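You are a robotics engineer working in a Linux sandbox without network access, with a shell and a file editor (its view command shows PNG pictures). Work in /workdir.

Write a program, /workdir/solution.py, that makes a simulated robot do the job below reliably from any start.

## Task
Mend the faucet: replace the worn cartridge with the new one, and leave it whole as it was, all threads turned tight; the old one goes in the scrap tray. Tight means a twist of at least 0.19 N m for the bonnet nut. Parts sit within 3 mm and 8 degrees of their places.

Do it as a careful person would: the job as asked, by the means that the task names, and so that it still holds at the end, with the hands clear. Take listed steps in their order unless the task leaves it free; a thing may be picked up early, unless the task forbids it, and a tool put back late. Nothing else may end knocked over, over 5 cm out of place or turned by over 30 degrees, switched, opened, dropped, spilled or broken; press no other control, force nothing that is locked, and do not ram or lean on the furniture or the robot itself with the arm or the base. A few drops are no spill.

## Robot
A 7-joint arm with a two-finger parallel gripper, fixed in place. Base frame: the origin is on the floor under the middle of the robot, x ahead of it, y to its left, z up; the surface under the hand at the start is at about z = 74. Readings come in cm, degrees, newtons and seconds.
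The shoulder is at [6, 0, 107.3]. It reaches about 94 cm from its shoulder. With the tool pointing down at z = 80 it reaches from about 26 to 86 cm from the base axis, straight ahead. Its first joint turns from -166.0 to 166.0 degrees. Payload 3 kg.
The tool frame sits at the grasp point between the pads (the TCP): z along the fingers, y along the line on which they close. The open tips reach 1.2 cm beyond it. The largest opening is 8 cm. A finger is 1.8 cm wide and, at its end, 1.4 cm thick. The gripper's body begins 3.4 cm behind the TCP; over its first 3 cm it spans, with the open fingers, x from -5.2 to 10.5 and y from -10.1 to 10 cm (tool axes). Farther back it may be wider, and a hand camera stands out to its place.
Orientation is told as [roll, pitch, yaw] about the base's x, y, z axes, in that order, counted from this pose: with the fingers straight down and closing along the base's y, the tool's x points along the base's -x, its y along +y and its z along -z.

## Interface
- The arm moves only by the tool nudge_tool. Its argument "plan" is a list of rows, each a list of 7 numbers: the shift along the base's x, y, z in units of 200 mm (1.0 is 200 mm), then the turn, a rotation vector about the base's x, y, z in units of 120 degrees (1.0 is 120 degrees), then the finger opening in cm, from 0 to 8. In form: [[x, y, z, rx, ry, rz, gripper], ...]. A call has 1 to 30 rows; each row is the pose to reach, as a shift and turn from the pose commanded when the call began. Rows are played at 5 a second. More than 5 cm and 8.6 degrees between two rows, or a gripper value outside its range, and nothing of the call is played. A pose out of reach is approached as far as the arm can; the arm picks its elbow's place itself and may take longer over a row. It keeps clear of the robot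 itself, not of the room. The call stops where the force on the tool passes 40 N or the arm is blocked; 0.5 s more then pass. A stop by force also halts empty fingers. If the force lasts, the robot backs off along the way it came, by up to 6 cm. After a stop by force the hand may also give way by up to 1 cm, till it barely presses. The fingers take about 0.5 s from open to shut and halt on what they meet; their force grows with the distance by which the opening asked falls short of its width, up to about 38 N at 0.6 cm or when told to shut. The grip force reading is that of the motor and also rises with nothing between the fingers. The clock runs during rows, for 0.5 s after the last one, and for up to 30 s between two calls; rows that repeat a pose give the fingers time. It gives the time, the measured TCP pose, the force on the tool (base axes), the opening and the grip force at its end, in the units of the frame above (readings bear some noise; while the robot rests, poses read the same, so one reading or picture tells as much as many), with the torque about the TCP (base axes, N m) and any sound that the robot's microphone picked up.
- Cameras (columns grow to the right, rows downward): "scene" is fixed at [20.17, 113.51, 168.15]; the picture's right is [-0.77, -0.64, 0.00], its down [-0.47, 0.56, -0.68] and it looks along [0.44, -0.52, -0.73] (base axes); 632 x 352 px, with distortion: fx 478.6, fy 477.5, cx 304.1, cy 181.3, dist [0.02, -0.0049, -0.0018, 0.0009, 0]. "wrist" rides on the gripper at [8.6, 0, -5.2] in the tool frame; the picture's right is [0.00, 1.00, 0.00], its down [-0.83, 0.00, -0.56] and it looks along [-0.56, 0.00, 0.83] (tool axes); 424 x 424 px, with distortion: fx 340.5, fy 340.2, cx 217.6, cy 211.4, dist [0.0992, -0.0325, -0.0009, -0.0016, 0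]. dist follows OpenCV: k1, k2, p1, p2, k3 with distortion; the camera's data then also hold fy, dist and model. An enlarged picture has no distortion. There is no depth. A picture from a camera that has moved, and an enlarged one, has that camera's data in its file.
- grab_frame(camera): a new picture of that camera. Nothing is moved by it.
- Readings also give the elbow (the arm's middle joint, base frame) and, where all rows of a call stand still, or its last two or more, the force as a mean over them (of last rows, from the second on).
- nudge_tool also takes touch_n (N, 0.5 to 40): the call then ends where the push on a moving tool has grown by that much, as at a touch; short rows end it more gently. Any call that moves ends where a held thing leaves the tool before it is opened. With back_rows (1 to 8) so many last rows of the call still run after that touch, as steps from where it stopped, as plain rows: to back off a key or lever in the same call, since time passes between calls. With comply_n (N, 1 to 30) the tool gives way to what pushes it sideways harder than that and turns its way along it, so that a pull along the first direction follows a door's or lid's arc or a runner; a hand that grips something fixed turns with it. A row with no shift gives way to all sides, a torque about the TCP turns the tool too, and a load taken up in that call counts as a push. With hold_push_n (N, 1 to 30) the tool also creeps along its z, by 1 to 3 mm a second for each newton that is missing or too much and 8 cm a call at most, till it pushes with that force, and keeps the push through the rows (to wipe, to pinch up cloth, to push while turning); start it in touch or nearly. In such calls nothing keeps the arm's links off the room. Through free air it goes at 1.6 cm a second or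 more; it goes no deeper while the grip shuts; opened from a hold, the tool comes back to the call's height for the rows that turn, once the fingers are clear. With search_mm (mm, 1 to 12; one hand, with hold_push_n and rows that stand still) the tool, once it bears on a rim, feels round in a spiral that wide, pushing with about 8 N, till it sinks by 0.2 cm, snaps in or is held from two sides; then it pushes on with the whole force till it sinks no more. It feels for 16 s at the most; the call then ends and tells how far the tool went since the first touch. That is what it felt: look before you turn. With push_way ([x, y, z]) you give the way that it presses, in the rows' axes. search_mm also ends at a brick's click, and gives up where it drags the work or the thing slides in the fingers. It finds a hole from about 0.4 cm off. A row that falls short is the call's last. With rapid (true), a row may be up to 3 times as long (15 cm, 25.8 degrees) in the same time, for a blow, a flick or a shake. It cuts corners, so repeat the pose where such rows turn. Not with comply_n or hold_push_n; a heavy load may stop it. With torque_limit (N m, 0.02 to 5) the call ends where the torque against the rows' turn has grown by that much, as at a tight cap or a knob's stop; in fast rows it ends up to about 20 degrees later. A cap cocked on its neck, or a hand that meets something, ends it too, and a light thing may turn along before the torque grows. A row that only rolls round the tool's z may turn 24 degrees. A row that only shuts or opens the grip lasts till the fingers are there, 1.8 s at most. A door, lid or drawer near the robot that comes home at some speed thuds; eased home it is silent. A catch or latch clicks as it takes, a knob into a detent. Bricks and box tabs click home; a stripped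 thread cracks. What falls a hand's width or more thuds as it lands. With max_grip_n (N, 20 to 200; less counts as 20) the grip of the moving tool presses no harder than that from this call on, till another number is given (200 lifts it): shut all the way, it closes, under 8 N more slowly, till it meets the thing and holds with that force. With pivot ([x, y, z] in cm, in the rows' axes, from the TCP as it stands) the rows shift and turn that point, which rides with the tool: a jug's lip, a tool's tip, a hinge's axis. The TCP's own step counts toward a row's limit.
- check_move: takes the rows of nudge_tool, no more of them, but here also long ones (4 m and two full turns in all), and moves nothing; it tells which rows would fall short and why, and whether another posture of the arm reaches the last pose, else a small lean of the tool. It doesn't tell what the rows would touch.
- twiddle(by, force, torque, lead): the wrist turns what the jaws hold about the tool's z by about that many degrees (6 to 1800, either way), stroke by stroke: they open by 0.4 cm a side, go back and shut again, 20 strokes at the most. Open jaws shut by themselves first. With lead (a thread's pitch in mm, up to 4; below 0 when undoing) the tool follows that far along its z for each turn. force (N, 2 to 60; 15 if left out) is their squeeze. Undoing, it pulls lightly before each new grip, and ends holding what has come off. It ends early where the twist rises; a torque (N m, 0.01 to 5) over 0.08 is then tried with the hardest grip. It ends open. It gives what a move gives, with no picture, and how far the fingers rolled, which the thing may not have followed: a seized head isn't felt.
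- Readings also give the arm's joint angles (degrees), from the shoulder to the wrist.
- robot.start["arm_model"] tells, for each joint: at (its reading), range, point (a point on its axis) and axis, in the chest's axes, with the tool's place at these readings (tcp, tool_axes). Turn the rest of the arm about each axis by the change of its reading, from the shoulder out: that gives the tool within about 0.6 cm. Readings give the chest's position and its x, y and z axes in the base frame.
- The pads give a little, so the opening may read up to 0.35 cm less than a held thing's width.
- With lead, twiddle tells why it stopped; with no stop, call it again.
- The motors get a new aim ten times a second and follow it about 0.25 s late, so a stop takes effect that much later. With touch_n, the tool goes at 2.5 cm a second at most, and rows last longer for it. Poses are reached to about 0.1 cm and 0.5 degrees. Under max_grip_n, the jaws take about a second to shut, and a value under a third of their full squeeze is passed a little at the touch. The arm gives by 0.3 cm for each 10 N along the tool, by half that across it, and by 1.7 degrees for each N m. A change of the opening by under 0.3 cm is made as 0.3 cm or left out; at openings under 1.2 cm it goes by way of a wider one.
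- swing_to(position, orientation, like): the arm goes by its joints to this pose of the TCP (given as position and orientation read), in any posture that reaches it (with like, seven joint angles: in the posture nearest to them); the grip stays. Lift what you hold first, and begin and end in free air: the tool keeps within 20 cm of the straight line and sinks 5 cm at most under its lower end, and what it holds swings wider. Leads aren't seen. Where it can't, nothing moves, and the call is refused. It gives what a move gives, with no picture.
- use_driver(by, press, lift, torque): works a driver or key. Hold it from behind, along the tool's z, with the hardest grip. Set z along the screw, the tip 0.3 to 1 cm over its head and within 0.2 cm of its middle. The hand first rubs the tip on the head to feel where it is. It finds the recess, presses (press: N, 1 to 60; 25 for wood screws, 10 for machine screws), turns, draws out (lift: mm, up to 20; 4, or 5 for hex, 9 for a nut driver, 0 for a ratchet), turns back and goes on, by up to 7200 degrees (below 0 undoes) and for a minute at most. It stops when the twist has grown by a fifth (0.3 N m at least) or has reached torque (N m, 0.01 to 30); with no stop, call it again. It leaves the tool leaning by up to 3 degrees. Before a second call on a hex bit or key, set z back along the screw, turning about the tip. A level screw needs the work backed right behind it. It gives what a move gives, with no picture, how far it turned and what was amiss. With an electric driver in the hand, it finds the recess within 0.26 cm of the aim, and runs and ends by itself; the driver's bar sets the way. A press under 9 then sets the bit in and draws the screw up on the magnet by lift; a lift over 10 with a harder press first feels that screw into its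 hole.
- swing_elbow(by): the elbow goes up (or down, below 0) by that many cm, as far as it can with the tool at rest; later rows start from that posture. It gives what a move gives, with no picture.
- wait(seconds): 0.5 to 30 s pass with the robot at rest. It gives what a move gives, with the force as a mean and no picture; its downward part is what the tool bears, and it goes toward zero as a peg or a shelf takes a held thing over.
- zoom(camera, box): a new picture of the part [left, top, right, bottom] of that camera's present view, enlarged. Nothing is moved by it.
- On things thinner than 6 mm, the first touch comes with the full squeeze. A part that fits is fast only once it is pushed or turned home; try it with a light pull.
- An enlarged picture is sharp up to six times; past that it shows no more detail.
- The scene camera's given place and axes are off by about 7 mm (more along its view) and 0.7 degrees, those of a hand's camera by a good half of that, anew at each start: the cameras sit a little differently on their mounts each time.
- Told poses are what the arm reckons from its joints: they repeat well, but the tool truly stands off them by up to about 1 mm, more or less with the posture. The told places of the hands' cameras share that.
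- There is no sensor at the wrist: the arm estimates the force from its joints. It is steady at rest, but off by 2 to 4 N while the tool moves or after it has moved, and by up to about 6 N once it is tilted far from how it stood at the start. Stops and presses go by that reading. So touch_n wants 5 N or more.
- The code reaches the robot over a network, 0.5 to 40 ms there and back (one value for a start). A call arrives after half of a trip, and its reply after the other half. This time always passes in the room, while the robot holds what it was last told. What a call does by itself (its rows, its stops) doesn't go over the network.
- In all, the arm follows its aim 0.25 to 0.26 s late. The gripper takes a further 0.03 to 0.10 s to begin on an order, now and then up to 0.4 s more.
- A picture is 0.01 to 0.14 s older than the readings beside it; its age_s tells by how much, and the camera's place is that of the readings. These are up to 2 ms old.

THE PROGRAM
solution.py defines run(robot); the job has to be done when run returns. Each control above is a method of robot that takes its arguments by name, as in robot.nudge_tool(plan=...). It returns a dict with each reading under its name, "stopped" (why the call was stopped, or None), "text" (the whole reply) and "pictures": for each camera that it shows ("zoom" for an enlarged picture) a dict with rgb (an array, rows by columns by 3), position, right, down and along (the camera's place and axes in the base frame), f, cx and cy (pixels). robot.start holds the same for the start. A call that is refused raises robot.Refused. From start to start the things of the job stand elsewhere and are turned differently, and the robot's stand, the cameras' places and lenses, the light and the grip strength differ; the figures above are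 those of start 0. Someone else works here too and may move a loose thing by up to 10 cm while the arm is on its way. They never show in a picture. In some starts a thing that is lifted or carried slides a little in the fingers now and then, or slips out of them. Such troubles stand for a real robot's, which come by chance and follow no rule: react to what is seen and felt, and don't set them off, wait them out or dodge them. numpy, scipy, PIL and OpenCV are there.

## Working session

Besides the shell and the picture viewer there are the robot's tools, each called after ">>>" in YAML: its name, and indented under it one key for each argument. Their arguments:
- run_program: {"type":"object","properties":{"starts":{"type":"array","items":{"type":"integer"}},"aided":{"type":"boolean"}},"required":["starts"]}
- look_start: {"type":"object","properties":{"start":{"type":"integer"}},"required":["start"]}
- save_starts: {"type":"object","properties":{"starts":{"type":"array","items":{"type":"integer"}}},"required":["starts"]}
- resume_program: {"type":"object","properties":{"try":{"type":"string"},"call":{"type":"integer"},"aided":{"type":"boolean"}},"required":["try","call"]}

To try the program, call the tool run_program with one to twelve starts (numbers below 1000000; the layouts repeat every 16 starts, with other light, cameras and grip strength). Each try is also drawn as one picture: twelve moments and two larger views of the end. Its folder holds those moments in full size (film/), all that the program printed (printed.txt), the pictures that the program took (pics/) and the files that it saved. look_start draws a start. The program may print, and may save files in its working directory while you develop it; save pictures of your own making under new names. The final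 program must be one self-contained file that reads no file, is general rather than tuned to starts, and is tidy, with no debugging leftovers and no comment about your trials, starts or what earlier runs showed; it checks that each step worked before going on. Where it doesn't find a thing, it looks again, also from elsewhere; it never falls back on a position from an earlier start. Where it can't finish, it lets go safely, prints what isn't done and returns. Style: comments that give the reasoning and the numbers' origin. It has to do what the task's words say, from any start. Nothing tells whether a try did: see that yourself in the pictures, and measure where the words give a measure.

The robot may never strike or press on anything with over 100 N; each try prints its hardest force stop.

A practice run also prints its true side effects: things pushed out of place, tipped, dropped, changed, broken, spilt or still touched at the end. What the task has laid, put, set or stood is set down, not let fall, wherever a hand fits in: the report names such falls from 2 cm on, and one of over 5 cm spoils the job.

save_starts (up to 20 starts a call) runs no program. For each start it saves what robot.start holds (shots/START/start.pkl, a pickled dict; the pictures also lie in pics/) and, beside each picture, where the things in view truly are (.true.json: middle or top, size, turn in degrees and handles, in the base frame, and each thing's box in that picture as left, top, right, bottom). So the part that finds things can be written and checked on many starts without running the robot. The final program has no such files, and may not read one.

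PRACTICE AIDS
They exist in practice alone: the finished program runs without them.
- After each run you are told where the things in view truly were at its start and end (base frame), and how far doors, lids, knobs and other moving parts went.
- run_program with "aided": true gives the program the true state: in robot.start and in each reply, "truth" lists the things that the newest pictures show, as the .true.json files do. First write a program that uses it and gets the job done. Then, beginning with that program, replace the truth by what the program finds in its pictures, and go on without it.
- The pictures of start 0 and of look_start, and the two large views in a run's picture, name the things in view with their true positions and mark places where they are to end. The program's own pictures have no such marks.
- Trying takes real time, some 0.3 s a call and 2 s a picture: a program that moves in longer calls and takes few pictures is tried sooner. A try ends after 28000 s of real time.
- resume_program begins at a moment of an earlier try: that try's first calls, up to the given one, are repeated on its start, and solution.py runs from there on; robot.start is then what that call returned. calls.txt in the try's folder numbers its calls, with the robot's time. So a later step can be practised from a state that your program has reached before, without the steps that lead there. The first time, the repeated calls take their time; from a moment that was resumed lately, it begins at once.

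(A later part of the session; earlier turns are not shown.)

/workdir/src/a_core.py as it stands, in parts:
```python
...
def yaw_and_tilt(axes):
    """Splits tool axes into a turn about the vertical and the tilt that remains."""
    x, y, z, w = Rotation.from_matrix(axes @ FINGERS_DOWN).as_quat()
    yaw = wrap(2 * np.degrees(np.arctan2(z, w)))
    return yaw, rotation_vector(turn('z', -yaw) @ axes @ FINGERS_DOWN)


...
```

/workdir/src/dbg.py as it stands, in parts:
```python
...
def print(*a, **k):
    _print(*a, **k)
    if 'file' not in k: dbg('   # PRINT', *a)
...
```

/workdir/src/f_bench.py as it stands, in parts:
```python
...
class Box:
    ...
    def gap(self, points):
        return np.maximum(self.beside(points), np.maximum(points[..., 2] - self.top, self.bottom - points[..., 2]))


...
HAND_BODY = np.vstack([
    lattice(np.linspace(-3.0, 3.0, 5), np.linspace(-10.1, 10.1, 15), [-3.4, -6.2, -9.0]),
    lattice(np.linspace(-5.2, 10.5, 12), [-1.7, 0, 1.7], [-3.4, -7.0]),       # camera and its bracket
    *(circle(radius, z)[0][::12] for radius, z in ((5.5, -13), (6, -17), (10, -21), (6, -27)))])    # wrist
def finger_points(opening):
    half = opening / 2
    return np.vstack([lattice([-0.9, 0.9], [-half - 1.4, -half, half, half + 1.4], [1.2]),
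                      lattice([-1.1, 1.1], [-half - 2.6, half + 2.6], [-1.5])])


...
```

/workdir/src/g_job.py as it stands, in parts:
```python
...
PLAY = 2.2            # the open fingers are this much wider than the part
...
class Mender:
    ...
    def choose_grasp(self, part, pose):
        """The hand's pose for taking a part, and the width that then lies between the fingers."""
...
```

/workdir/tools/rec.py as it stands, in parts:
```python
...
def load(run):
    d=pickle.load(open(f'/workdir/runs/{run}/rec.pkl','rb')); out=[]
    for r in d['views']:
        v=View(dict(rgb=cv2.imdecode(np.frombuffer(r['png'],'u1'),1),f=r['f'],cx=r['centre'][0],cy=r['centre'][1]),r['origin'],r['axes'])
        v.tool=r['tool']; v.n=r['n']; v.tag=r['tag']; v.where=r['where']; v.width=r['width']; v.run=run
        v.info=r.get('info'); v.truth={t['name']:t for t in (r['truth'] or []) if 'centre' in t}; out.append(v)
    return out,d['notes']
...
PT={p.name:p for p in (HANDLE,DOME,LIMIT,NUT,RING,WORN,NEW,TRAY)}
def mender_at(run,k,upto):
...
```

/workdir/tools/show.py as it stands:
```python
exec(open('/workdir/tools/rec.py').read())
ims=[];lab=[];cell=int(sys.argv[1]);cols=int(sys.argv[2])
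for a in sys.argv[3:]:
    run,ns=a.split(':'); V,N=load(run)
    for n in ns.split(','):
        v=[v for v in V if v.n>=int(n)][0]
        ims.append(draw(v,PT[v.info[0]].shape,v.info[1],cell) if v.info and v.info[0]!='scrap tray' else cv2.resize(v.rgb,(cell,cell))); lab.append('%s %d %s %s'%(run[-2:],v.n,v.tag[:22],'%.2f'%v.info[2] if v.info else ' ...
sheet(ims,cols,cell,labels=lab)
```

```bash
cd /workdir; python3 tools/tr.py '031*' | cut -c1-330; grep -n "STOP\|out of reach" runs/031_start65/log.txt | head -5 | cut -c1-420; grep -n "STOP\|out of reach" runs/031_start68/log.txt | grep -v touch_n | head -4 | cut -c1-420
```

```text
031_start64
   handle@69 t0: OK
   dome@95 t180: [0.57 t180/180 e0.1] G45@130 P92/-45*2 [0.64 t90/90 e0.1] G30@150 P0/-60*2 OK
   limit ring@179 t0: OK
   bonnet nut@248 t46: P0/0*2 OK
   pressure ring@272 t50: P0/0*2 OK
   worn cartridge@298 t90: [0.51 t88/90 e0.1] G-0@312 P91/-5 slip OK
   new cartridge@374 t90: [0.65 t91/90 e0.1] G20@386 P0/-70*2 OK
031_start65
   handle@68 t180: [0.49 t178/180 e0.2] G25@125 [0.49 t178/180 e0.2]the arm was stopped on its way; trying a*12 [0.49 t178/180 e0.2]TROUBLE the handle did not get to its pl
   dome@162 t0: [0.49 t178/180 e0.2]the arm was stopped on its way; trying a*12 [0.49 t178/180 e0.2]TROUBLE the dome did not get to its plac
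   limit ring@201 t0: [0.49 t178/180 e0.2]the arm was stopped on its way; trying a*12 [0.49 t178/180 e0.2]TROUBLE the limit ring did not get to it
   bonnet nut@240 t0: [0.49 t178/180 e0.2]the arm was stopped on its way; trying a*12 [0.49 t178/180 e0.2]TROUBLE the bonnet nut did not get to it
   pressure ring@279 tNone: [0.49 t178/180 e0.2]the arm was stopped on its way; trying a*12 [0.49 t178/180 e0.2]TROUBLE the pressure ring did not get to
   worn cartridge@318 t0: [0.49 t178/180 e0.2]the arm was stopped on its way; trying a*12 [0.49 t178/180 e0.2]TROUBLE the worn cartridge did not get t
   new cartridge@357 t0: [0.49 t178/180 e0.2]the arm was stopped on its way; trying a*12 [0.49 t178/180 e0.2]TROUBLE the new cartridge did not get to
031_start66
   handle@70 t90: [0.45 t90/90 e0.1] G-40@83 met [0.52 t91/90 e0.1] G-40@92 met [0.50 t91/90 e0.2] G-40@101 met [0.48 t91/90 e0.1] G-40@110 met [0.52 t91/90 e0.1] G-23@119 met [0.50 t91/90 e0.1] G-45@128 miss [0.44 t91/90 e0.1] G19@150 met [0.63 t91/90 e0.2] G19@161 met [0.63 t91/90 e0.2] G19@172 met [0.62 t91/90 e0.2] G-45@183 
   dome@249 t131: [0.67 t131/131 e0.1] G30@268 P91/-10*2 [0.63 t89/90 e0.1] G30@287 P0/-60*2 OK
   limit ring@317 t48: P0/0*2 OK
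   bonnet nut@380 t0: P0/10 P0/0 OK
   worn cartridge@818 t0: [0.70 t0/0 e0.1] [-1.  ,  0.  , -0.02]]), array([[ 0.34,
031_start67
   handle@71 t180: [0.59 t178/180 e0.0] G25@85 P91/-65*2 [0.45 t91/90 e0.1] G20@115 P24/-45 P23/-45 OK
   dome@155 t31: P0/0*2 OK
   limit ring@181 t180: OK
   bonnet nut@287 t66: [0.74 t179/66 e8.3] G35@299 P93/-50 P90/-55 met P90/-55*2 [0.82 t90/90 e0.0] G30@325 met [0.82 t90/90 e0.0] G-45@334 P7/40*2 OK
   pressure ring@369 t180: OK
   worn cartridge@396 t90: [0.57 t90/90 e0.1] G-0@408 P91/0*2 OK
   new cartridge@443 t39: P0/0*2 OK
031_start68
   handle@68 t180: [0.52 t179/180 e0.1] G20@82 P107/-50*2 [0.43 t92/90 e0.0] G20@111 P27/-45 P23/-45 [0.46 t91/90 e0.1] G15@140 P91/15 P28/-45 slip [0.48 t91/90 e0.1] G25@167 P91/25*2 [0.45 t92/90 e0.1] G20@186 P23/-45*2 OK
   dome@229 t123: [0.66 t124/123 e0.0] G26@248 P90/-5 P91/-5 [0.59 t89/90 e0.1] G30@267 P0/-60*2 OK
   limit ring@300 t180: OK
   bonnet nut@366 t90: [0.68 t90/90 e0.0] G-45@377 P7/40*2 OK
   pressure ring@419 t180: OK
   worn cartridge@447 t90: [0.44 t90/90 e0.1] G-0@461 P92/-5 P90/0 OK
   new cartridge@509 t90: [0.68 t90/90 e0.1] G25@521 P0/-65 [0.59 t90/90 e0.3]the arm was stopped on its way; trying a P0/-65 [0.59 t90/90 e0.3]the arm was stopped on its way; trying a P0/-65 [0.59 t90/90 e0.3]the arm was stopped on its way; trying a P0/-65 [0.59 t90/90 e0.3]the arm was stopped on its way; trying a P0/-65 [0.59 
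031_start69
   handle@70 t90: [0.55 t90/90 e0.2] G10@84 P90/10 P91/10 [0.53 t91/90 e0.2] G15@104 P91/15*2 [0.55 t91/90 e0.3] G20@123 P27/-45*2 OK
   dome@162 t90: [0.60 t90/90 e0.1] G-45@183 P7/40*2 OK
   limit ring@226 t0: OK
   bonnet nut@292 t55: P0/0*2 OK
   pressure ring@318 t180: OK
   worn cartridge@346 t90: [0.61 t90/90 e0.1] G-0@360 P91/0*2 OK
   new cartridge@398 t90: [0.67 t91/90 e0.1] G15@410 met [0.70 t91/90 e0.1] G19@420 met [0.72 t91/90 e0.1] G-5@431 met [0.71 t91/90 e0.1] G-5@442 met [0.73 t91/90 e0.2] G15@453 met [0.72 t91/90 e0.1] G-25@464 P22/45 P21/45 OK
181:126 follow<travel<pick<bring<_trial<one  t 259.4 p [-15.97, 56.77, 85.49] o [0.2, -24.4, 24.3] e [ 0.25 -0.09  2.98] F [1.4, 1.2, 0.8] Tz 0.16 w 6.21 0.1  out of reach, approached as far as the arm can: row 18 (row 18: the arm would meet the robot's body; short by 
185:129 follow<travel<face<locate<bring<_trial<one  t 263.1 p [-17.54, 56.06, 86.95] o [0.1, -24.4, 24.4] e [-6.51  5.12 -2.16] F [2.7, 1.7, 2.7] Tz 0.19 w 8.0 0.0  out of reach, approached as far as the arm can: row 2 (row 2: the arm would meet the robot's body; short by 1.
189:132 follow<travel<face<locate<bring<_trial<one  t 266.6 p [-19.01, 55.39, 88.46] o [0.2, -24.4, 24.4] e [-7.98  4.45 -0.65] F [1.1, 0.5, 2.3] Tz 0.19 w 8.0 0.0  out of reach, approached as far as the arm can: row 1 (row 1: the arm would meet the robot's body; short by 0.
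193:135 follow<travel<face<locate<bring<_trial<one  t 269.9 p [-20.52, 54.68, 89.74] o [0.1, -24.4, 24.4] e [-9.49  3.74  0.63] F [3.6, 1.6, 1.5] Tz 0.13 w 8.0 0.2  out of reach, approached as far as the arm can: row 1 (row 1: the arm would meet the robot's body; short by 1.
197:138 follow<travel<face<locate<bring<_trial<one  t 273.4 p [-21.96, 53.95, 91.16] o [0.1, -24.5, 24.6] e [-10.93   3.01   2.05] F [1.7, 0.4, 0.7] Tz 0.09 w 8.0 0.1  out of reach, approached as far as the arm can: row 1 (row 1: the arm would meet the robot's body; short by 0.
234:152 follow<travel<set_down<park<bring<_trial<one  t 261.5 p [52.56, 30.05, 86.77] o [0.1, 0.5, 45.3] e [10.49 -2.73  5.9 ] F [0.7, -0.9, 1.7] Tz -0.04 w 0.0 27.5 STOP stopped in row 5: the held thing left the tool; the commanded pose is now t 
588:365 follow<travel<_tumble<_trial<one  t 649.1 p [42.04, 58.04, 85.64] o [0.1, 0.3, 53.2] e [ 0.03  0.03 -0.01] F [1.9, 0.2, 1.2] Tz 0.0 w 0.47 0.1 STOP stopped in row 6: the held thing left the tool; the commanded pose is now t heard: thud
862:531 follow<travel<set_down<park<bring<_trial<one  t 923.6 p [52.95, 33.89, 89.53] o [0.1, 27.4, 52.9] e [ 3.42 -4.14 -2.  ] F [-0.1, -0.8, 1.0] Tz 0.0 w 2.26 34.7  out of reach, approached as far as the arm can: row 18 (row 18: joint 1 at its end (1 is at the shoulder); sho
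871:535 follow<travel<set_down<park<bring<_trial<one  t 927.6 p [52.98, 33.9, 89.4] o [0.1, 27.2, 51.9] e [ 24.42 -18.1    0.48] F [0.5, -0.9, 1.1] Tz 0.12 w 2.26 34.6  out of reach, approached as far as the arm can: row 2 (row 2: joint 1 at its end (1 is at the shoulder); short
```

```bash
cd /workdir; ls runs/031_start65 | head -30; sed -n 120,128p runs/031_start65/calls.txt | cut -c1-250; sed -n 181p runs/031_start65/log.txt | cut -c1-600; sed -n 170,184p runs/031_start65/log.txt | cut -c1-200; echo; sed -n 850,862p runs/031_start68/log.txt | cut -c1-200
```

```text
calls.txt
film
film.png
log.txt
pics
printed.txt
rec.pkl
solution.py
state_1.txt
state_2.txt
state_3.txt
state_4.txt
state_5.txt
state_6.txt
state_7.txt
120 239.1 s zoom
121 241.7 s zoom
122 246.3 s nudge_tool
123 246.4 s zoom
124 249.6 s nudge_tool
125 249.6 s zoom
126 259.4 s nudge_tool
127 260.8 s nudge_tool
128 262.1 s nudge_tool
126 follow<travel<pick<bring<_trial<one  t 259.4 p [-15.97, 56.77, 85.49] o [0.2, -24.4, 24.3] e [ 0.25 -0.09  2.98] F [1.4, 1.2, 0.8] Tz 0.16 w 6.21 0.1  out of reach, approached as far as the arm can: row 18 (row 18: the arm would meet the robot's body; short by 
   # look_at handle 0.66 at [-12.3   54.79  75.17] tilt 176.9 yaw -70.3 err [-0.1   0.29 -0.13] tilt 180
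120 zoom<zoom<close_up<search<locate<bring<_trial zoom {'camera': 'wrist', 'box': [91, 257, 258, 424]}
   # look_at handle 0.33 at [-17.84  86.68  75.28] tilt 91.3 yaw 99.4 err [-5.64 32.18 -0.02] tilt 180
121 zoom<zoom<close_up<search<locate<bring<_trial zoom {'camera': 'wrist', 'box': [44, 255, 213, 424]}
   # look_at handle 0.28 at [-8.22 79.38 75.58] tilt 90.6 yaw -180.0 err [ 3.98 24.88  0.28] tilt 180
122 follow<travel<face<search<locate<bring<_trial  t 246.3 p [-13.68, 51.01, 88.79] o [0.0, 0.2, 78.5] e [ 0.   -0.03  0.  ] F [0.0, 0.8, -0.2] Tz 0.17 w 8.0 0.2  
123 zoom<zoom<close_up<search<locate<bring<_trial zoom {'camera': 'wrist', 'box': [76, 75, 360, 358]}
124 follow<travel<face<search<locate<bring<_trial  t 249.6 p [-8.99, 52.51, 88.81] o [0.1, -0.1, 138.6] e [ 0.06 -0.02  0.02] F [-0.5, 0.0, 1.7] Tz 0.15 w 8.0 0.1  
125 zoom<zoom<close_up<search<locate<bring<_trial zoom {'camera': 'wrist', 'box': [76, 74, 359, 357]}
   # look_at handle 0.49 at [-12.11  54.58  75.47] tilt 178.2 yaw -68.5 err [0.09 0.08 0.17] tilt 180
   # choose_grasp handle [-13.68  57.86  76.65] yaw 22 tilt [  0. -25.  -0.] w 4.03
126 follow<travel<pick<bring<_trial<one  t 259.4 p [-15.97, 56.77, 85.49] o [0.2, -24.4, 24.3] e [ 0.25 -0.09  2.98] F [1.4, 1.2, 0.8] Tz 0.16 w 6.21 0.1  out of reach, approached as far as the arm ca
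   # PRINT the arm was stopped on its way; trying again
127 grip<back_off<bring<_trial<one  t 260.8 p [-15.97, 56.77, 85.47] o [0.1, -24.4, 24.4] e [ 0.    0.   -0.02] F [1.6, 1.3, 0.6] Tz 0.17 w 8.0 0.0  
128 follow<line<back_off<bring<_trial<one  t 262.1 p [-17.54, 56.05, 89.14] o [0.2, -24.4, 24.4] e [-0.07 -0.03  0.03] F [1.3, 2.3, 0.1] Tz 0.01 w 8.0 0.1  

525 zoom<zoom<look_again<g<still_there<pick<bring zoom {'camera': 'wrist', 'box': [42, 79, 387, 424]}
   # look_again new cartridge 0.71 at [63.48 -4.38 75.68] tilt 90.6 yaw 34.7 err [-0.12  0.22 -0.12] tilt 90
526 follow<line<feel_to<pick<bring<_trial<one {'touch_n': 7.0} t 915.7 p [64.03, -5.09, 76.27] o [0.0, -24.9, 125.5] e [0.02 0.04 0.05] F [2.0, 0.2, -0.3] Tz 0.05 w 4.6 0.1  
527 zoom<zoom<look_again<g<still_there<pick<bring zoom {'camera': 'wrist', 'box': [0, 0, 424, 424]}
   # look_again new cartridge 0.59 at [63.43 -4.29 75.73] tilt 90.2 yaw 35.4 err [-0.17  0.31 -0.07] tilt 90
528 grip<pick<bring<_trial<one {'max_grip_n': 200} t 917.4 p [64.02, -5.12, 76.25] o [0.0, -24.9, 125.4] e [0.01 0.01 0.03] F [1.7, -0.6, -0.2] Tz 0.01 w 2.26 35.2  
         T new cartridge [63.6, -4.6, 75.7] yaw -145.0 tilt 90
529 follow<line<pick<bring<_trial<one  t 918.7 p [65.48, -7.14, 81.64] o [0.0, -24.9, 125.5] e [ 0.01  0.06 -0.01] F [1.9, -0.3, -1.0] Tz 0.01 w 2.26 35.0  
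         T new cartridge [65.1, -6.6, 81.1] yaw -145.0 tilt 90
530 zoom<measure_load<g<set_down<park<bring<_trial zoom {'camera': 'wrist', 'box': [56, 107, 373, 424]}
   # measure_load new cartridge 0.68 at [65.05 -6.53 81.12] tilt 90.2 yaw 35.2 err [-0.05  0.07  0.02] tilt 90 pinch [-0.13 -0.    0.04] 0.62/0.68
   # choose_placing new cartridge [28.01 52.01 74.07] tilt 0 hand yaw 0 tilt [ 0.29 65.32  0.  ]
531 follow<travel<set_down<park<bring<_trial<one  t 923.6 p [52.95, 33.89, 89.53] o [0.1, 27.4, 52.9] e [ 3.42 -4.14 -2.  ] F [-0.1, -0.8, 1.0] Tz 0.0 w 2.26 34.7  out of reach, approached as far as t
```

View /workdir/runs/031_start65/film.png

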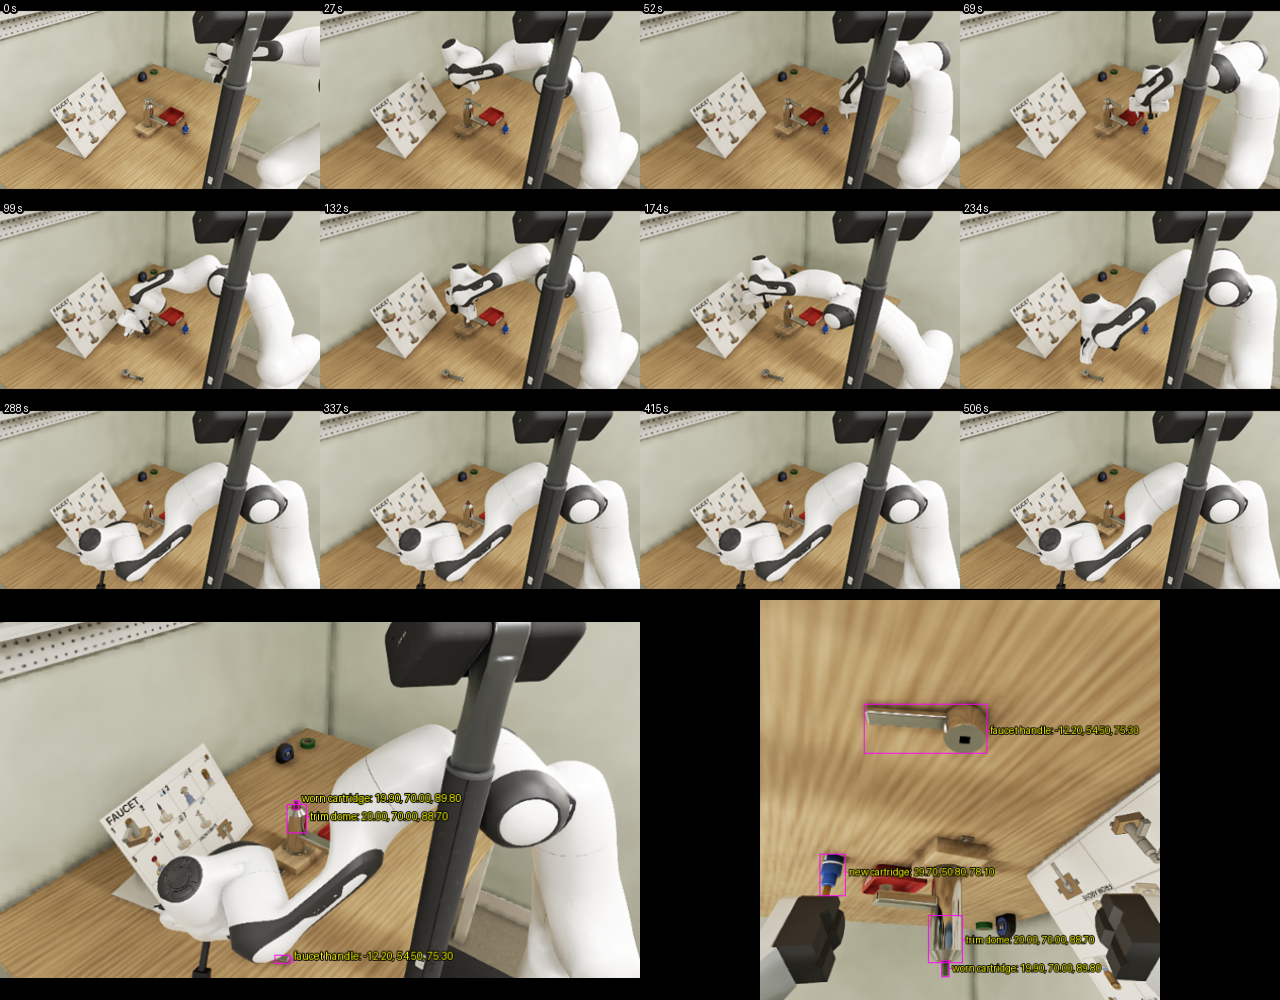

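```bash
cd /workdir; cat build.sh; cat > solution.py <<'EOF'
import numpy as np
def show(tag, r):
    print(tag, r.get('position'), r.get('orientation'), 'J', r.get('joint angles'), 'E', r.get('elbow'), r.get('stopped'), [l for l in r['text'].split('\n') if not l.startswith(('t:','position','orientation','contact','wrist_t','grip_w','grasp_f','joint angles','elbow:','chest'))])
def run(robot):
    r = robot.wait(seconds=0.5); show('start', r)
    p = np.array(r['position']); o = r['orientation']
    for name, rows in (('up', [[0,0,.25*k,0,0,0,8] for k in (1,2,3)]), ('down', [[0,0,-.1,0,0,0,8]])):
        print(name, robot.check_move(plan=rows))
    for by in (10, -10, 20):
        try: show('elbow %d' % by, robot.swing_elbow(by=by))
        except robot.Refused as e: print('refused', e)
    b = float(np.degrees(np.arctan2(p[1], p[0]-6)))
    try: show('swing', robot.swing_to(position=[6+45*np.cos(np.radians(b-20)), 45*np.sin(np.radians(b-20)), 110], orientation=[0,0,b-20], like=[b-20,-10,0,125,0,65,50]))
    except robot.Refused as e: print('refused', e)
EOF
python3 - <<'EOF'
import pickle,glob
for f in sorted(glob.glob('/workdir/shots/*/start.pkl'))[:20]:
    s=pickle.load(open(f,'rb')); print(f[15:18], s['position'], s['joint angles'], s['elbow'], s['chest position'])
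print(s['arm_model'])
EOF
```

```text
#!/bin/bash
# build.sh files... -> solution.py
cd /workdir; cat "$@" > solution.py; python3 -m py_compile solution.py && echo built $(wc -l < solution.py) lines
0/s [33.72, 34.86, 112.0] [50.7, -19.7, 0.7, 132.3, 0.3, 67.4, 51.3] [4.11, -2.19, 139.8] [0.01, -0.0, 107.3]
1/s [-16.64, 45.59, 118.06] [109.8, -9.7, 6.1, 113.4, 1.1, 76.2, 115.5] [4.2, 2.3, 139.8] [0.01, 0.01, 107.3]
10/ [39.43, 11.42, 108.65] [18.2, -35.9, 0.5, 150.3, 0.4, 65.6, 18.5] [-5.32, -3.6, 137.69] [0.0, 0.0, 107.31]
11/ [39.29, 11.97, 107.99] [20.2, -35.5, -0.4, 151.1, -0.2, 64.4, 20.0] [-4.9, -4.1, 137.8] [-0.01, 0.0, 107.31]
12/ [48.48, -17.34, 113.71] [-5.5, -18.4, -15.0, 127.9, -5.0, 70.1, -18.1] [3.41, -1.91, 139.8] [0.0, -0.01, 107.32]
13/ [35.39, 20.86, 115.35] [33.1, -36.3, 1.8, 140.7, 1.2, 75.5, 34.2] [-4.19, -6.41, 137.69] [0.01, -0.01, 107.3]
14/ [17.16, 39.22, 116.21] [71.6, -27.5, 2.0, 132.9, 1.1, 74.5, 73.2] [3.4, -6.79, 139.1] [0.0, -0.01, 107.29]
15/ [19.01, 48.8, 109.97] [74.6, -8.5, 0.4, 124.0, 0.1, 64.4, 75.0] [6.89, 3.39, 139.78] [-0.0, 0.0, 107.29]
2/s [39.07, -4.14, 112.29] [-3.1, -41.3, -3.4, 148.5, -2.2, 72.6, -4.9] [-8.72, 0.3, 136.5] [-0.01, 0.01, 107.31]
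3/s [45.43, 1.1, 113.79] [0.4, -29.6, 1.0, 138.1, 0.5, 71.4, 1.2] [-2.41, 0.09, 138.9] [-0.0, 0.01, 107.3]
4/s [29.33, 38.67, 116.29] [57.2, -19.6, 1.5, 125.9, 0.5, 73.7, 58.4] [4.31, -2.3, 139.81] [-0.01, -0.0, 107.3]
5/s [0.84, 48.52, 117.19] [62.0, -15.7, 30.4, 118.3, 8.1, 75.3, 89.4] [1.5, 0.52, 139.6] [-0.02, 0.01, 107.3]
6/s [40.82, 30.69, 114.1] [40.1, -16.9, 1.2, 126.6, 0.4, 70.4, 41.0] [4.91, -0.71, 139.9] [0.01, -0.01, 107.28]
7/s [45.69, -15.7, 108.43] [-11.2, -21.9, -9.7, 139.3, -4.1, 62.3, -18.3] [1.6, -0.49, 139.7] [0.0, 0.01, 107.31]
8/s [11.81, 44.94, 112.24] [74.9, -18.6, 7.0, 130.7, 2.4, 67.7, 80.6] [4.4, -1.98, 139.89] [0.0, -0.01, 107.3]
9/s [29.41, 38.66, 113.37] [58.6, -19.0, 0.2, 129.6, 0.0, 69.4, 58.7] [4.69, -2.1, 139.9] [-0.0, -0.02, 107.3]
{'at': [58.62, -18.97, 0.19, 129.57, 0.05, 69.37, 58.74], 'range': [[-164.0, 164.0], [-99.0, 99.0], [-164.0, 164.0], [6.0, 174.0], [-164.0, 164.0], [-33.0, 179.0], [-209.0, 119.0]], 'point': [[6.0, 0.0, 0.0], [6.0, 0.0, 0.0], [0.65, -8.77, 29.88], [4.69, -2.09, 32.57], [24.82, 31.13, 26.78], [24.82, 31.13, 26.78], [29.39, 38.66, 16.08]], 'axis': [[0.0, 0.0, 1.0], [-0.8537, 0.5208, 0.0], [-0.1693, -0.2775, 0.9457], [-0.8554, 0.518, -0.0011], [0.4852, 0.8005, -0.3519], [-0.8552, 0.5183, -0.0003], [0.0005, 0.0002, -1.0]], 'slides': [False, False, False, False, False, False, False], 'tcp': [29.39, 38.66, 6.08], 'tool_axes': [[-1.0, -0.0007, -0.0005], [-0.0007, 1.0, 0.0002], [0.0005, 0.0002, -1.0]]}
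```

>>> resume_program:
  try: "031_start65"
  call: 126

```text
start 65: the program ran to its end; ended at 266 s after 7 calls; force stops 0; side effects: none; picture: runs/032_start65/film.png
truly, at the start (base frame, cm): new cartridge middle [29.7, 50.8, 78.1], turned 50.0 degrees; faucet handle middle [20.0, 66.4, 93.2], turned 0.0 degrees; trim dome middle [20.0, 70.0, 88.7], turned 0.0 degrees; scrap tray top [35.9, 64.0, 74.4], turned -2.0 degrees
truly, at the end (base frame, cm): new cartridge middle [29.7, 50.8, 78.1], turned 50.0 degrees; faucet handle middle [-12.2, 54.5, 75.3], turned -160.0 degrees; trim dome middle [20.0, 70.0, 88.7], turned 0.0 degrees; worn cartridge middle [19.9, 70.0, 89.8], turned 0.0 degrees; scrap tray top [35.9, 64.0, 74.4], turned -2.0 degrees
start [-15.99, 56.74, 85.49] [0.2, -24.4, 24.5] J [114.9, 29.1, 1.0, 112.2, -36.4, 45.2, 118.7] E [-3.61, 20.41, 130.9] None ['mean force: [1.59, 1.19, 0.36]']
up {'stopped': None, 'text': 'every row is in reach', 'every row is in reach': '', 'pictures': {}}
down {'stopped': None, 'text': "would fall short: row 1 (row 1: the arm would meet the robot's body; short by 1.6 cm and 0.0 degrees; another posture of the arm reaches the last pose)", 'would fall short': "row 1 (row 1: the arm would meet the robot's body; short by 1.6 cm and 0.0 degrees; another posture of the arm reaches the last pose)", 'pictures': {}}
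elbow 10 [-15.99, 56.74, 85.49] [0.2, -24.4, 24.5] J [114.9, 29.1, 1.0, 112.2, -36.4, 45.2, 118.7] E [-3.61, 20.41, 130.9] None ['out of reach, approached as far as the arm can: row 1']
elbow -10 [-15.99, 56.74, 85.48] [0.2, -24.4, 24.5] J [114.9, 29.1, 1.0, 112.2, -36.4, 45.2, 118.7] E [-3.61, 20.41, 130.9] None ['out of reach, approached as far as the arm can: row 1']
elbow 20 [-15.99, 56.74, 85.48] [0.2, -24.4, 24.5] J [114.9, 29.1, 1.0, 112.2, -36.4, 45.2, 118.7] E [-3.61, 20.41, 130.9] None ['out of reach, approached as far as the arm can: row 1']
swing [5.11, 44.97, 110.01] [0.1, 0.0, 91.2] J [119.9, -20.3, -26.3, 133.6, -9.7, 65.1, 7.8] E [11.19, -1.7, 139.49] None []
```

>>> resume_program:
  try: "031_start68"
  call: 531

```text
start 68: the program ran to its end; ended at 932 s after 7 calls; force stops 0; side effects: faucet cartridge is still touched; picture: runs/033_start68/film.png
truly, at the start (base frame, cm): new cartridge middle [75.0, 35.0, 78.1], turned 143.0 degrees; faucet handle middle [61.4, 45.0, 93.2], turned -90.0 degrees; trim dome middle [65.0, 45.0, 88.7], turned -90.0 degrees; scrap tray top [66.0, 12.0, 74.4], turned -90.0 degrees
truly, at the end (base frame, cm): new cartridge middle [49.8, 12.4, 109.1], turned 110.0 degrees; pressure ring middle [38.7, 3.0, 74.4], turned -61.0 degrees; faucet handle middle [37.9, 32.3, 75.3], turned -74.0 degrees; trim dome middle [54.1, 33.6, 77.2], turned -76.0 degrees; worn cartridge middle [52.0, 9.9, 75.8], turned 101.0 degrees; scrap tray top [66.5, 12.0, 74.4], turned -87.0 degrees; scrap tray middle [66.5, 12.0, 75.5], turned -87.0 degrees
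start [52.96, 33.89, 89.54] [0.1, 27.3, 52.5] J [163.6, -81.4, -92.0, 90.1, -71.0, 113.4, 23.0] E [38.3, -0.89, 111.71] None ['mean force: [-0.14, -0.84, 1.27]']
up {'stopped': None, 'text': 'would fall short: row 1, 2, 3 (row 1: joint 1 at its end (1 is at the shoulder); short by 1.0 cm and 0.0 degrees; another posture of the arm reaches the last pose)', 'would fall short': 'row 1, 2, 3 (row 1: joint 1 at its end (1 is at the shoulder); short by 1.0 cm and 0.0 degrees; another posture of the arm reaches the last pose)', 'pictures': {}}
down {'stopped': None, 'text': 'every row is in reach', 'every row is in reach': '', 'pictures': {}}
elbow 10 [52.97, 33.89, 89.53] [0.1, 27.3, 52.5] J [163.7, -80.5, -92.8, 90.1, -70.2, 112.6, 22.7] E [38.31, -0.9, 112.11] None ['out of reach, approached as far as the arm can: row 1']
elbow -10 [52.96, 33.89, 89.53] [0.1, 27.3, 52.5] J [163.6, -84.3, -89.6, 89.9, -73.6, 115.8, 23.6] E [38.5, -0.9, 110.49] None ['out of reach, approached as far as the arm can: row 1']
elbow 20 [52.98, 33.9, 89.57] [0.2, 27.4, 52.6] J [163.7, -80.7, -92.6, 89.9, -70.3, 113.0, 22.7] E [38.3, -0.81, 112.02] None ['out of reach, approached as far as the arm can: row 1']
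swing [49.34, 12.23, 109.99] [0.0, 0.1, 15.8] J [39.0, -19.4, -21.4, 133.5, -7.6, 64.9, 6.2] E [5.4, -4.4, 139.71] None []
```

```bash
cd /workdir; cat > tmp/b3.py <<'EOF'
exec(open('/workdir/tools/rec.py').read())
for run,k,n in (('031_start66',1,83),('031_start69',7,410),('031_start67',4,325)):
    m,V=mender_at(run,k,n); v=[v for v in V if v.info][-1]; part=PT[v.info[0]]; pose=v.info[1]; arm,bench=m.arm,m.bench
    point,axes,w=m.choose_grasp(part,pose)
    boxes=bench.boxes([part]); names=['block','body','spout']+[p.name for p in bench.poses if p is not part]
    pts=np.vstack([point+HAND_BODY@axes.T, point+finger_points(w+PLAY)@axes.T])
    print(run,part.name,pose[0],point,yaw_and_tilt(axes),w,{n:round(b.gap(pts).min(),1) for n,b in zip(names,boxes) if b.gap(pts).min()<3}, 'foot',bench.foot,bench.spout)
EOF
python3 tmp/b3.py; grep -n "STOP" runs/031_start66/log.txt | head -9 | cut -c1-230;  grep -n "STOP" runs/031_start69/log.txt | grep pick | cut -c1-230; grep -n "STOP" runs/031_start67/log.txt | grep "pick" | cut -c1-230; grep choose_grasp runs/031_start69/log.txt | tail -6; python3 tools/show.py 400 3 031_start66:82,85,87 031_start69:409,412,414
```

```text
031_start66 handle [55.63 42.53 75.89] [55.64 42.32 76.34] (np.float64(91.96879842939967), array([-0., 40.,  0.])) 3.999998240702505 {'block': np.float64(-0.1), 'spout': np.float64(-0.3)} foot [65.04 34.98 74.01] 179.98131896576933
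031_start69 new cartridge [35.18 62.18 75.7 ] [39.69 64.09 76.23] (np.float64(-157.04411574645383), array([  0., -15.,   0.])) 2.3995715571121767 {'scrap tray': np.float64(-0.2)} foot [ 0.   69.94 73.92] 269.9992343740981
031_start67 bonnet nut [54.29 18.59 76.4 ] [50.52 17.1  77.02] (np.float64(21.56038608175257), array([ -0., -30.,  -0.])) 4.73852564117037 {} foot [56.6  49.49 74.06] 225.07241508920694
117:88 follow<line<feel_to<pick<bring<_trial<one {'touch_n': 7.0} t 139.1 p [55.58, 43.27, 77.46] o [-0.1, 39.8, 92.0] e [-0.04  1.    1.1 ] F [-1.1, -1.8, 1.1] Tz 0.04 w 6.19 0.1 STOP stopped in row 7: the force on the tool chang
131:97 follow<line<feel_to<pick<bring<_trial<one {'touch_n': 7.0} t 155.3 p [55.58, 43.24, 77.39] o [-0.6, 40.0, 91.9] e [0.   0.99 1.02] F [-1.2, -1.3, -0.1] Tz 0.07 w 6.19 0.4 STOP stopped in row 7: the force on the tool changed
145:106 follow<line<feel_to<pick<bring<_trial<one {'touch_n': 7.0} t 172.4 p [55.62, 43.24, 77.42] o [-0.7, 40.0, 91.4] e [0.01 0.94 1.03] F [-0.8, -1.1, 1.2] Tz 0.06 w 6.21 0.2 STOP stopped in row 8: the force on the tool changed
159:115 follow<line<feel_to<pick<bring<_trial<one {'touch_n': 7.0} t 190.1 p [55.63, 43.2, 77.49] o [-0.3, 39.8, 91.6] e [0.02 0.9  1.09] F [-1.5, -1.9, 1.1] Tz 0.16 w 6.19 0.0 STOP stopped in row 8: the force on the tool changed 
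173:124 follow<line<feel_to<pick<bring<_trial<one {'touch_n': 7.0} t 207.2 p [55.81, 42.27, 76.98] o [-20.6, 22.3, 51.3] e [0.01 0.18 0.38] F [-2.4, -2.1, 0.5] Tz 0.22 w 6.79 0.0 STOP stopped in row 9: the force on the tool change
223:156 follow<line<feel_to<pick<bring<_trial<one {'touch_n': 7.0} t 276.1 p [56.1, 41.74, 77.05] o [23.0, -18.4, -126.3] e [-0.09  0.31  0.56] F [-1.6, -0.9, 0.5] Tz 0.15 w 6.19 0.1 STOP stopped in row 10: the force on the tool c
239:167 follow<line<feel_to<pick<bring<_trial<one {'touch_n': 7.0} t 302.8 p [56.15, 41.67, 77.06] o [23.2, -18.4, -126.3] e [-0.03  0.3   0.56] F [-0.8, -1.3, 0.2] Tz 0.13 w 6.19 0.1 STOP stopped in row 10: the force on the tool 
255:178 follow<line<feel_to<pick<bring<_trial<one {'touch_n': 7.0} t 330.0 p [55.97, 41.74, 77.05] o [23.1, -18.5, -126.1] e [-0.18  0.35  0.53] F [-2.2, -1.4, 0.6] Tz 0.1 w 6.19 0.1 STOP stopped in row 10: the force on the tool c
429:282 follow<line<feel_to<set_down<park<bring<_trial {'touch_n': 7.0} t 531.0 p [45.39, 19.71, 77.31] o [0.2, 10.0, 26.4] e [0.02 0.01 1.51] F [-1.7, 0.2, -2.2] Tz 0.16 w 5.38 42.4 STOP stopped in row 11: the force on the tool c
395:250 follow<line<unscrew<pick<_trial<one {'touch_n': 7.0} t 405.8 p [-0.02, 69.89, 90.67] o [0.1, -0.1, -94.6] e [-0.03 -0.06 -0.96] F [-1.9, 1.4, -1.4] Tz -0.06 w 4.71 37.3 STOP stopped in row 6: the force on the tool changed 
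407:259 follow<line<unscrew<pick<_trial<one {'touch_n': 7.0} t 427.1 p [-0.0, 69.92, 90.73] o [0.1, -0.2, -94.9] e [-0.04 -0.02 -0.97] F [-0.8, 0.7, 0.0] Tz -0.22 w 4.65 36.4 STOP stopped in row 5: the force on the tool changed by
421:268 follow<line<unscrew<pick<_trial<one {'touch_n': 7.0} t 448.2 p [-0.05, 69.95, 90.81] o [0.1, 0.0, -95.1] e [-0.05  0.   -1.02] F [-0.4, 0.3, 0.0] Tz -0.17 w 4.68 36.6 STOP stopped in row 4: the force on the tool changed by
433:277 follow<line<unscrew<pick<_trial<one {'touch_n': 7.0} t 469.2 p [-0.03, 70.0, 90.96] o [0.2, 0.1, -95.1] e [-0.01  0.07 -0.97] F [-1.1, -0.3, -1.5] Tz -0.29 w 4.71 37.1 STOP stopped in row 5: the force on the tool changed b
664:415 follow<line<feel_to<pick<bring<_trial<one {'touch_n': 7.0} t 710.3 p [40.11, 64.39, 78.33] o [-0.3, -15.0, -157.2] e [0.55 0.29 2.12] F [1.6, 1.7, 2.1] Tz -0.1 w 4.59 0.0 STOP stopped in row 4: the force on the tool change
682:426 follow<line<feel_to<pick<bring<_trial<one {'touch_n': 7.0} t 730.9 p [40.13, 63.67, 77.22] o [-23.1, -18.6, -149.4] e [ 0.46 -0.16  0.9 ] F [1.6, -0.3, 1.9] Tz 0.1 w 4.59 0.2 STOP stopped in row 7: the force on the tool ch
700:437 follow<line<feel_to<pick<bring<_trial<one {'touch_n': 7.0} t 751.4 p [39.29, 63.98, 78.25] o [0.0, 5.0, -156.4] e [-0.17 -0.06  2.04] F [0.3, 1.5, 1.2] Tz -0.04 w 4.59 0.8 STOP stopped in row 6: the force on the tool chang
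718:448 follow<line<feel_to<pick<bring<_trial<one {'touch_n': 7.0} t 770.8 p [38.61, 65.31, 79.39] o [22.1, 4.4, -154.5] e [-0.77  1.05  3.2 ] F [0.5, 1.7, 0.7] Tz -0.38 w 4.59 0.1 STOP stopped in row 3: the force on the tool chan
736:459 follow<line<feel_to<pick<bring<_trial<one {'touch_n': 7.0} t 791.1 p [40.11, 64.34, 78.27] o [-0.5, -14.9, -156.6] e [0.49 0.28 2.09] F [0.9, 0.5, 1.9] Tz -0.08 w 4.59 0.0 STOP stopped in row 4: the force on the tool chang
370:242 follow<line<unscrew<pick<_trial<one {'touch_n': 7.0} t 403.7 p [56.59, 49.51, 90.75] o [0.1, -0.2, -145.7] e [-0.01  0.03 -1.01] F [-2.2, -1.3, -0.6] Tz -0.09 w 4.66 43.5 STOP stopped in row 4: the force on the tool change
382:251 follow<line<unscrew<pick<_trial<one {'touch_n': 7.0} t 424.4 p [56.61, 49.51, 90.88] o [0.0, -0.1, -145.7] e [ 0.02  0.03 -0.99] F [0.0, -2.5, -1.0] Tz -0.11 w 4.66 42.5 STOP stopped in row 5: the force on the tool changed
394:260 follow<line<unscrew<pick<_trial<one {'touch_n': 7.0} t 445.0 p [56.61, 49.52, 90.99] o [-0.3, -0.2, -145.4] e [-0.01  0.04 -0.98] F [0.4, -1.6, -0.7] Tz -0.05 w 4.62 43.4 STOP stopped in row 5: the force on the tool change
407:269 follow<line<unscrew<pick<_trial<one {'touch_n': 7.0} t 465.6 p [56.62, 49.51, 91.09] o [0.1, -0.1, -145.6] e [ 0.03  0.01 -0.98] F [-0.4, -1.9, 0.7] Tz -0.05 w 4.66 43.6 STOP stopped in row 5: the force on the tool changed
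   # choose_grasp new cartridge [39.69 64.09 76.23] yaw -157 tilt [  0. -15.   0.] w 2.40
   # choose_grasp new cartridge [39.81 63.84 76.37] yaw -153 tilt [-22.43 -19.06  -0.  ] w 2.40
   # choose_grasp new cartridge [39.45 64.   76.27] yaw -157 tilt [-0.  5. -0.] w 2.40
   # choose_grasp new cartridge [39.41 64.22 76.23] yaw -155 tilt [22.02  4.69  0.  ] w 2.40
   # choose_grasp new cartridge [39.67 64.06 76.22] yaw -157 tilt [ -0. -15.  -0.] w 2.39
   # choose_grasp new cartridge [39.81 64.03 76.17] yaw 26 tilt [12.38 24.64 -0.  ] w 2.40
```

View /workdir/tmp/m.png

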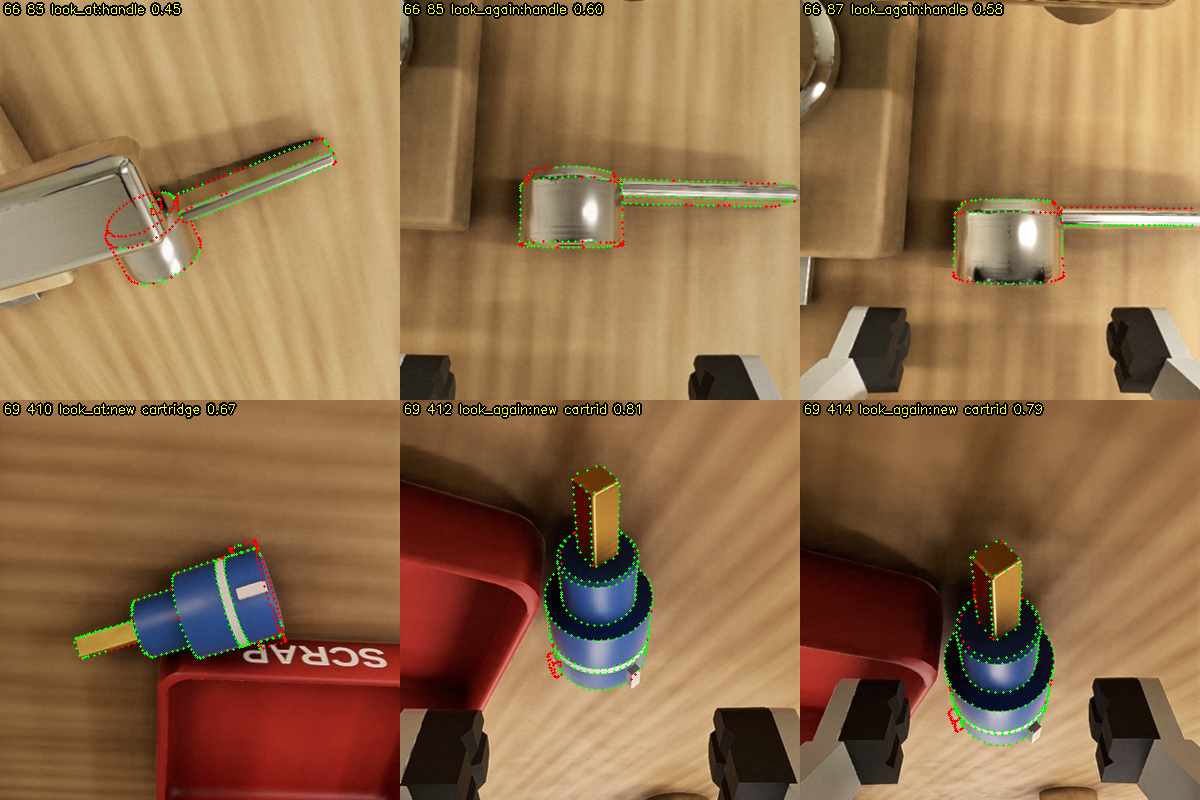

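```bash
cd /workdir; awk '/^(29[5-9]|3[0-3][0-9]) /||/^   #/' runs/031_start67/log.txt | awk '/^299 /{f=1} /^336 /{f=0} f' | grep -v "^[0-9]* zoom" | cut -c1-235 | sed 's/<bring<_trial<one//; s/follow<//' | head -48; python3 tools/show.py 400 3 031_start67:299,327,329
```

```text
   # look_at bonnet nut 0.74 at [53.84 27.01 76.33] tilt 179.2 yaw 0.0 err [ 8.04  4.11 -8.27] tilt 66
   # choose_grasp bonnet nut [53.54 26.72 78.25] yaw 45 tilt [ -0. -35.  -0.] w 4.74
300 travel<pick  t 524.2 p [50.62, 23.76, 84.09] o [0.2, -34.7, 45.0] e [-0.02 -0.05 -0.03] F [0.4, -0.8, 1.2] Tz 0.04 w 6.88 0.1  
   # look_again bonnet nut 0.78 at [53.88 26.99 76.35] tilt 179.5 yaw -0.4 err [ 8.08  4.09 -8.25] tilt 66
302 line<feel_to<pick {'touch_n': 7.0} t 526.8 p [52.22, 25.34, 81.01] o [0.2, -34.7, 44.9] e [ 0.01  0.01 -0.01] F [-2.9, -1.4, 3.2] Tz -0.05 w 6.88 0.0  
   # look_again bonnet nut 0.83 at [53.83 27.   76.39] tilt 179.8 yaw -0.6 err [ 8.03  4.1  -8.21] tilt 66
304 line<feel_to<pick {'touch_n': 7.0} t 529.1 p [53.53, 26.73, 78.32] o [0.2, -34.7, 44.9] e [-0.    0.02  0.01] F [-1.0, -3.1, 2.5] Tz 0.21 w 6.88 0.1  
   # look_again bonnet nut 0.84 at [53.83 26.98 76.38] tilt 180.0 yaw -0.6 err [ 8.03  4.08 -8.22] tilt 66
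306 grip<pick {'max_grip_n': 200} t 530.5 p [53.55, 26.73, 78.34] o [-0.1, -35.0, 45.1] e [0.02 0.02 0.03] F [-1.9, -2.0, 1.8] Tz 0.05 w 4.74 42.7  
307 line<pick  t 532.0 p [51.11, 24.29, 83.2] o [-0.2, -35.0, 45.2] e [ 0.01  0.02 -0.03] F [1.0, -1.6, -1.1] Tz 0.13 w 4.74 43.1  
   # measure_load bonnet nut 0.86 at [51.39 24.53 81.24] tilt 179.6 yaw -0.8 err [ 0.09 -0.07  0.04] tilt 180 pinch [ 1.95 -0.02  2.71] 0.85/0.86
   # choose_placing bonnet nut [46.   25.25 76.64] tilt 93 hand yaw 33 tilt [-0. 52.  0.]
309 travel<set_down<park  t 536.2 p [45.66, 25.08, 86.99] o [-0.1, 51.7, 32.4] e [ 0.02  0.01 -0.01] F [1.0, -0.4, 1.8] Tz -0.33 w 4.74 43.4  
   # measure_load bonnet nut 0.77 at [44.03 24.05 86.51] tilt 93.4 yaw -54.2 err [0.03 0.05 0.01] tilt 93 pinch [1.93 0.   2.71] 0.77/0.77
   # choose_placing bonnet nut [45.96 27.33 76.44] tilt 90 hand yaw 34 tilt [-0. 55.  0.]
311 travel<set_down<park  t 538.3 p [45.63, 27.09, 81.77] o [-0.1, 54.9, 34.1] e [-0.   -0.   -0.03] F [-0.4, -1.6, 1.0] Tz -0.39 w 4.74 42.6  
312 line<feel_to<set_down<park<bring<_trial {'touch_n': 7.0} t 541.1 p [45.66, 27.13, 78.23] o [0.1, 54.5, 34.6] e [0.03 0.04 0.23] F [-1.7, -6.8, 6.9] Tz -0.42 w 4.74 43.1 STOP stopped in row 10: the force on the tool changed b
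313 line<rise<set_down<park<bring<_trial  t 542.2 p [45.67, 27.08, 82.26] o [-0.3, 55.0, 34.2] e [ 0.04 -0.01  0.03] F [0.2, -2.1, -0.8] Tz -0.39 w 4.74 43.1  
   # PRINT the bonnet nut met something on its way down; trying again
314 line<back_off  t 543.1 p [45.65, 27.05, 83.24] o [-0.3, 55.2, 34.2] e [-0.02 -0.03 -0.02] F [-0.4, -0.6, -2.0] Tz -0.25 w 4.74 43.2  
   # measure_load bonnet nut 0.79 at [44.05 25.95 82.89] tilt 90.1 yaw -55.6 err [ 0.05  0.05 -0.01] tilt 90 pinch [1.93 0.   2.7 ] 0.78/0.79
   # choose_placing bonnet nut [54.21 18.86 76.45] tilt 90 hand yaw 22 tilt [-0. 55.  0.]
316 travel<set_down<park  t 545.7 p [53.88, 18.71, 86.79] o [0.0, 55.0, 21.6] e [ 0.05 -0.   -0.01] F [-0.3, 0.8, 0.4] Tz -0.27 w 4.74 43.0  
   # measure_load bonnet nut 0.82 at [52.07 18.   86.43] tilt 90.3 yaw -68.3 err [ 0.07 -0.    0.03] tilt 90 pinch [1.93 0.01 2.7 ] 0.82/0.82
   # choose_placing bonnet nut [54.21 18.86 76.46] tilt 90 hand yaw 22 tilt [-0. 55.  0.]
318 travel<set_down<park  t 547.4 p [53.82, 18.78, 81.82] o [0.0, 55.0, 21.6] e [-0.01  0.07  0.02] F [1.3, -1.7, 1.2] Tz -0.43 w 4.74 43.1  
319 line<feel_to<set_down<park<bring<_trial {'touch_n': 7.0} t 549.9 p [53.85, 18.69, 78.0] o [0.0, 55.0, 21.6] e [ 0.02 -0.02 -0.  ] F [1.6, 0.2, 2.6] Tz -0.32 w 4.74 43.1  
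320 line<feel_to<set_down<park<bring<_trial {'touch_n': 7.0} t 552.7 p [53.82, 18.71, 76.77] o [0.0, 55.0, 21.6] e [-0.01 -0.    1.47] F [-0.3, -0.4, 3.1] Tz -0.09 w 4.74 42.4 STOP stopped in row 11: the force on the tool change
321 line<rise<let_go<set_down<park<bring  t 553.4 p [53.82, 18.68, 76.82] o [0.0, 55.0, 21.6] e [-0.01 -0.03  0.  ] F [-0.1, -0.8, 1.3] Tz -0.09 w 4.74 42.7  
322 grip<let_go<set_down<park  t 555.1 p [53.82, 18.68, 76.82] o [0.0, 55.0, 21.6] e [-0.01 -0.03  0.  ] F [-0.6, 0.0, 1.6] Tz -0.14 w 6.92 0.1  
323 line<rise<let_go<set_down<park<bring  t 556.2 p [53.86, 18.72, 80.78] o [0.0, 55.0, 21.6] e [ 0.03  0.01 -0.04] F [0.6, -0.2, 1.3] Tz -0.33 w 6.92 0.1  
324 travel<face<locate  t 559.2 p [48.89, 17.21, 88.3] o [0.0, 0.1, 21.3] e [-0.02 -0.02 -0.05] F [-0.4, -1.7, 0.7] Tz -0.07 w 7.99 0.1  
   # look_again bonnet nut 0.82 at [52.1  17.72 76.41] tilt 89.7 yaw -68.7 err [0.   0.02 0.01] tilt 90
   # choose_grasp bonnet nut [50.52 17.1  77.02] yaw 22 tilt [ -0. -30.  -0.] w 4.74
326 travel<pick  t 561.8 p [46.96, 15.69, 83.51] o [0.1, -30.2, 21.6] e [-0.06 -0.02 -0.03] F [-0.8, -1.3, 2.4] Tz 0.07 w 6.88 0.0  
   # look_again bonnet nut 0.86 at [52.1  17.7  76.42] tilt 89.6 yaw -68.9 err [-0.   -0.    0.02] tilt 90
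328 line<feel_to<pick {'touch_n': 7.0} t 564.4 p [48.84, 16.38, 80.27] o [0.1, -30.2, 21.6] e [ 0.06 -0.01  0.01] F [-1.5, -1.2, 1.8] Tz 0.13 w 6.88 0.1  
   # look_again bonnet nut 0.82 at [52.07 17.71 76.45] tilt 89.7 yaw -68.6 err [-0.03  0.01  0.05] tilt 90
330 line<feel_to<pick {'touch_n': 7.0} t 566.6 p [50.07, 16.87, 78.13] o [-0.1, -29.7, 21.7] e [-0.42 -0.22  1.07] F [-1.0, -1.0, 1.4] Tz 0.12 w 6.88 0.1  out of reach, approached as far as the arm can: row 8 (r
   # PRINT the hand met something over the bonnet nut; trying again
331 grip<back_off  t 567.7 p [50.07, 16.87, 78.13] o [-0.1, -29.7, 21.7] e [0. 0. 0.] F [-1.1, -1.0, 1.4] Tz 0.13 w 7.99 0.0  
332 line<back_off  t 569.0 p [48.14, 16.16, 81.54] o [-0.1, -29.7, 21.7] e [-0.09  0.02 -0.06] F [-0.4, -0.8, 1.2] Tz 0.07 w 7.99 0.0  
333 travel<face<locate  t 571.2 p [49.02, 17.02, 88.29] o [0.1, -0.1, 20.7] e [ 0.05  0.04 -0.05] F [-0.1, -1.3, -0.2] Tz -0.16 w 7.99 0.1  
   # look_again bonnet nut 0.82 at [52.11 17.74 76.41] tilt 89.6 yaw -68.8 err [0.01 0.04 0.01] tilt 90
   # choose_grasp bonnet nut [50.4  17.07 76.91] yaw -158 tilt [ 0. 45. -0.] w 4.74
335 travel<pick  t 576.0 p [46.34, 15.62, 85.5] o [0.1, 34.3, 158.3] e [-0.05  0.03 -0.06] F [-0.9, 0.4, -0.8] Tz -0.03 w 6.88 0.1  
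```

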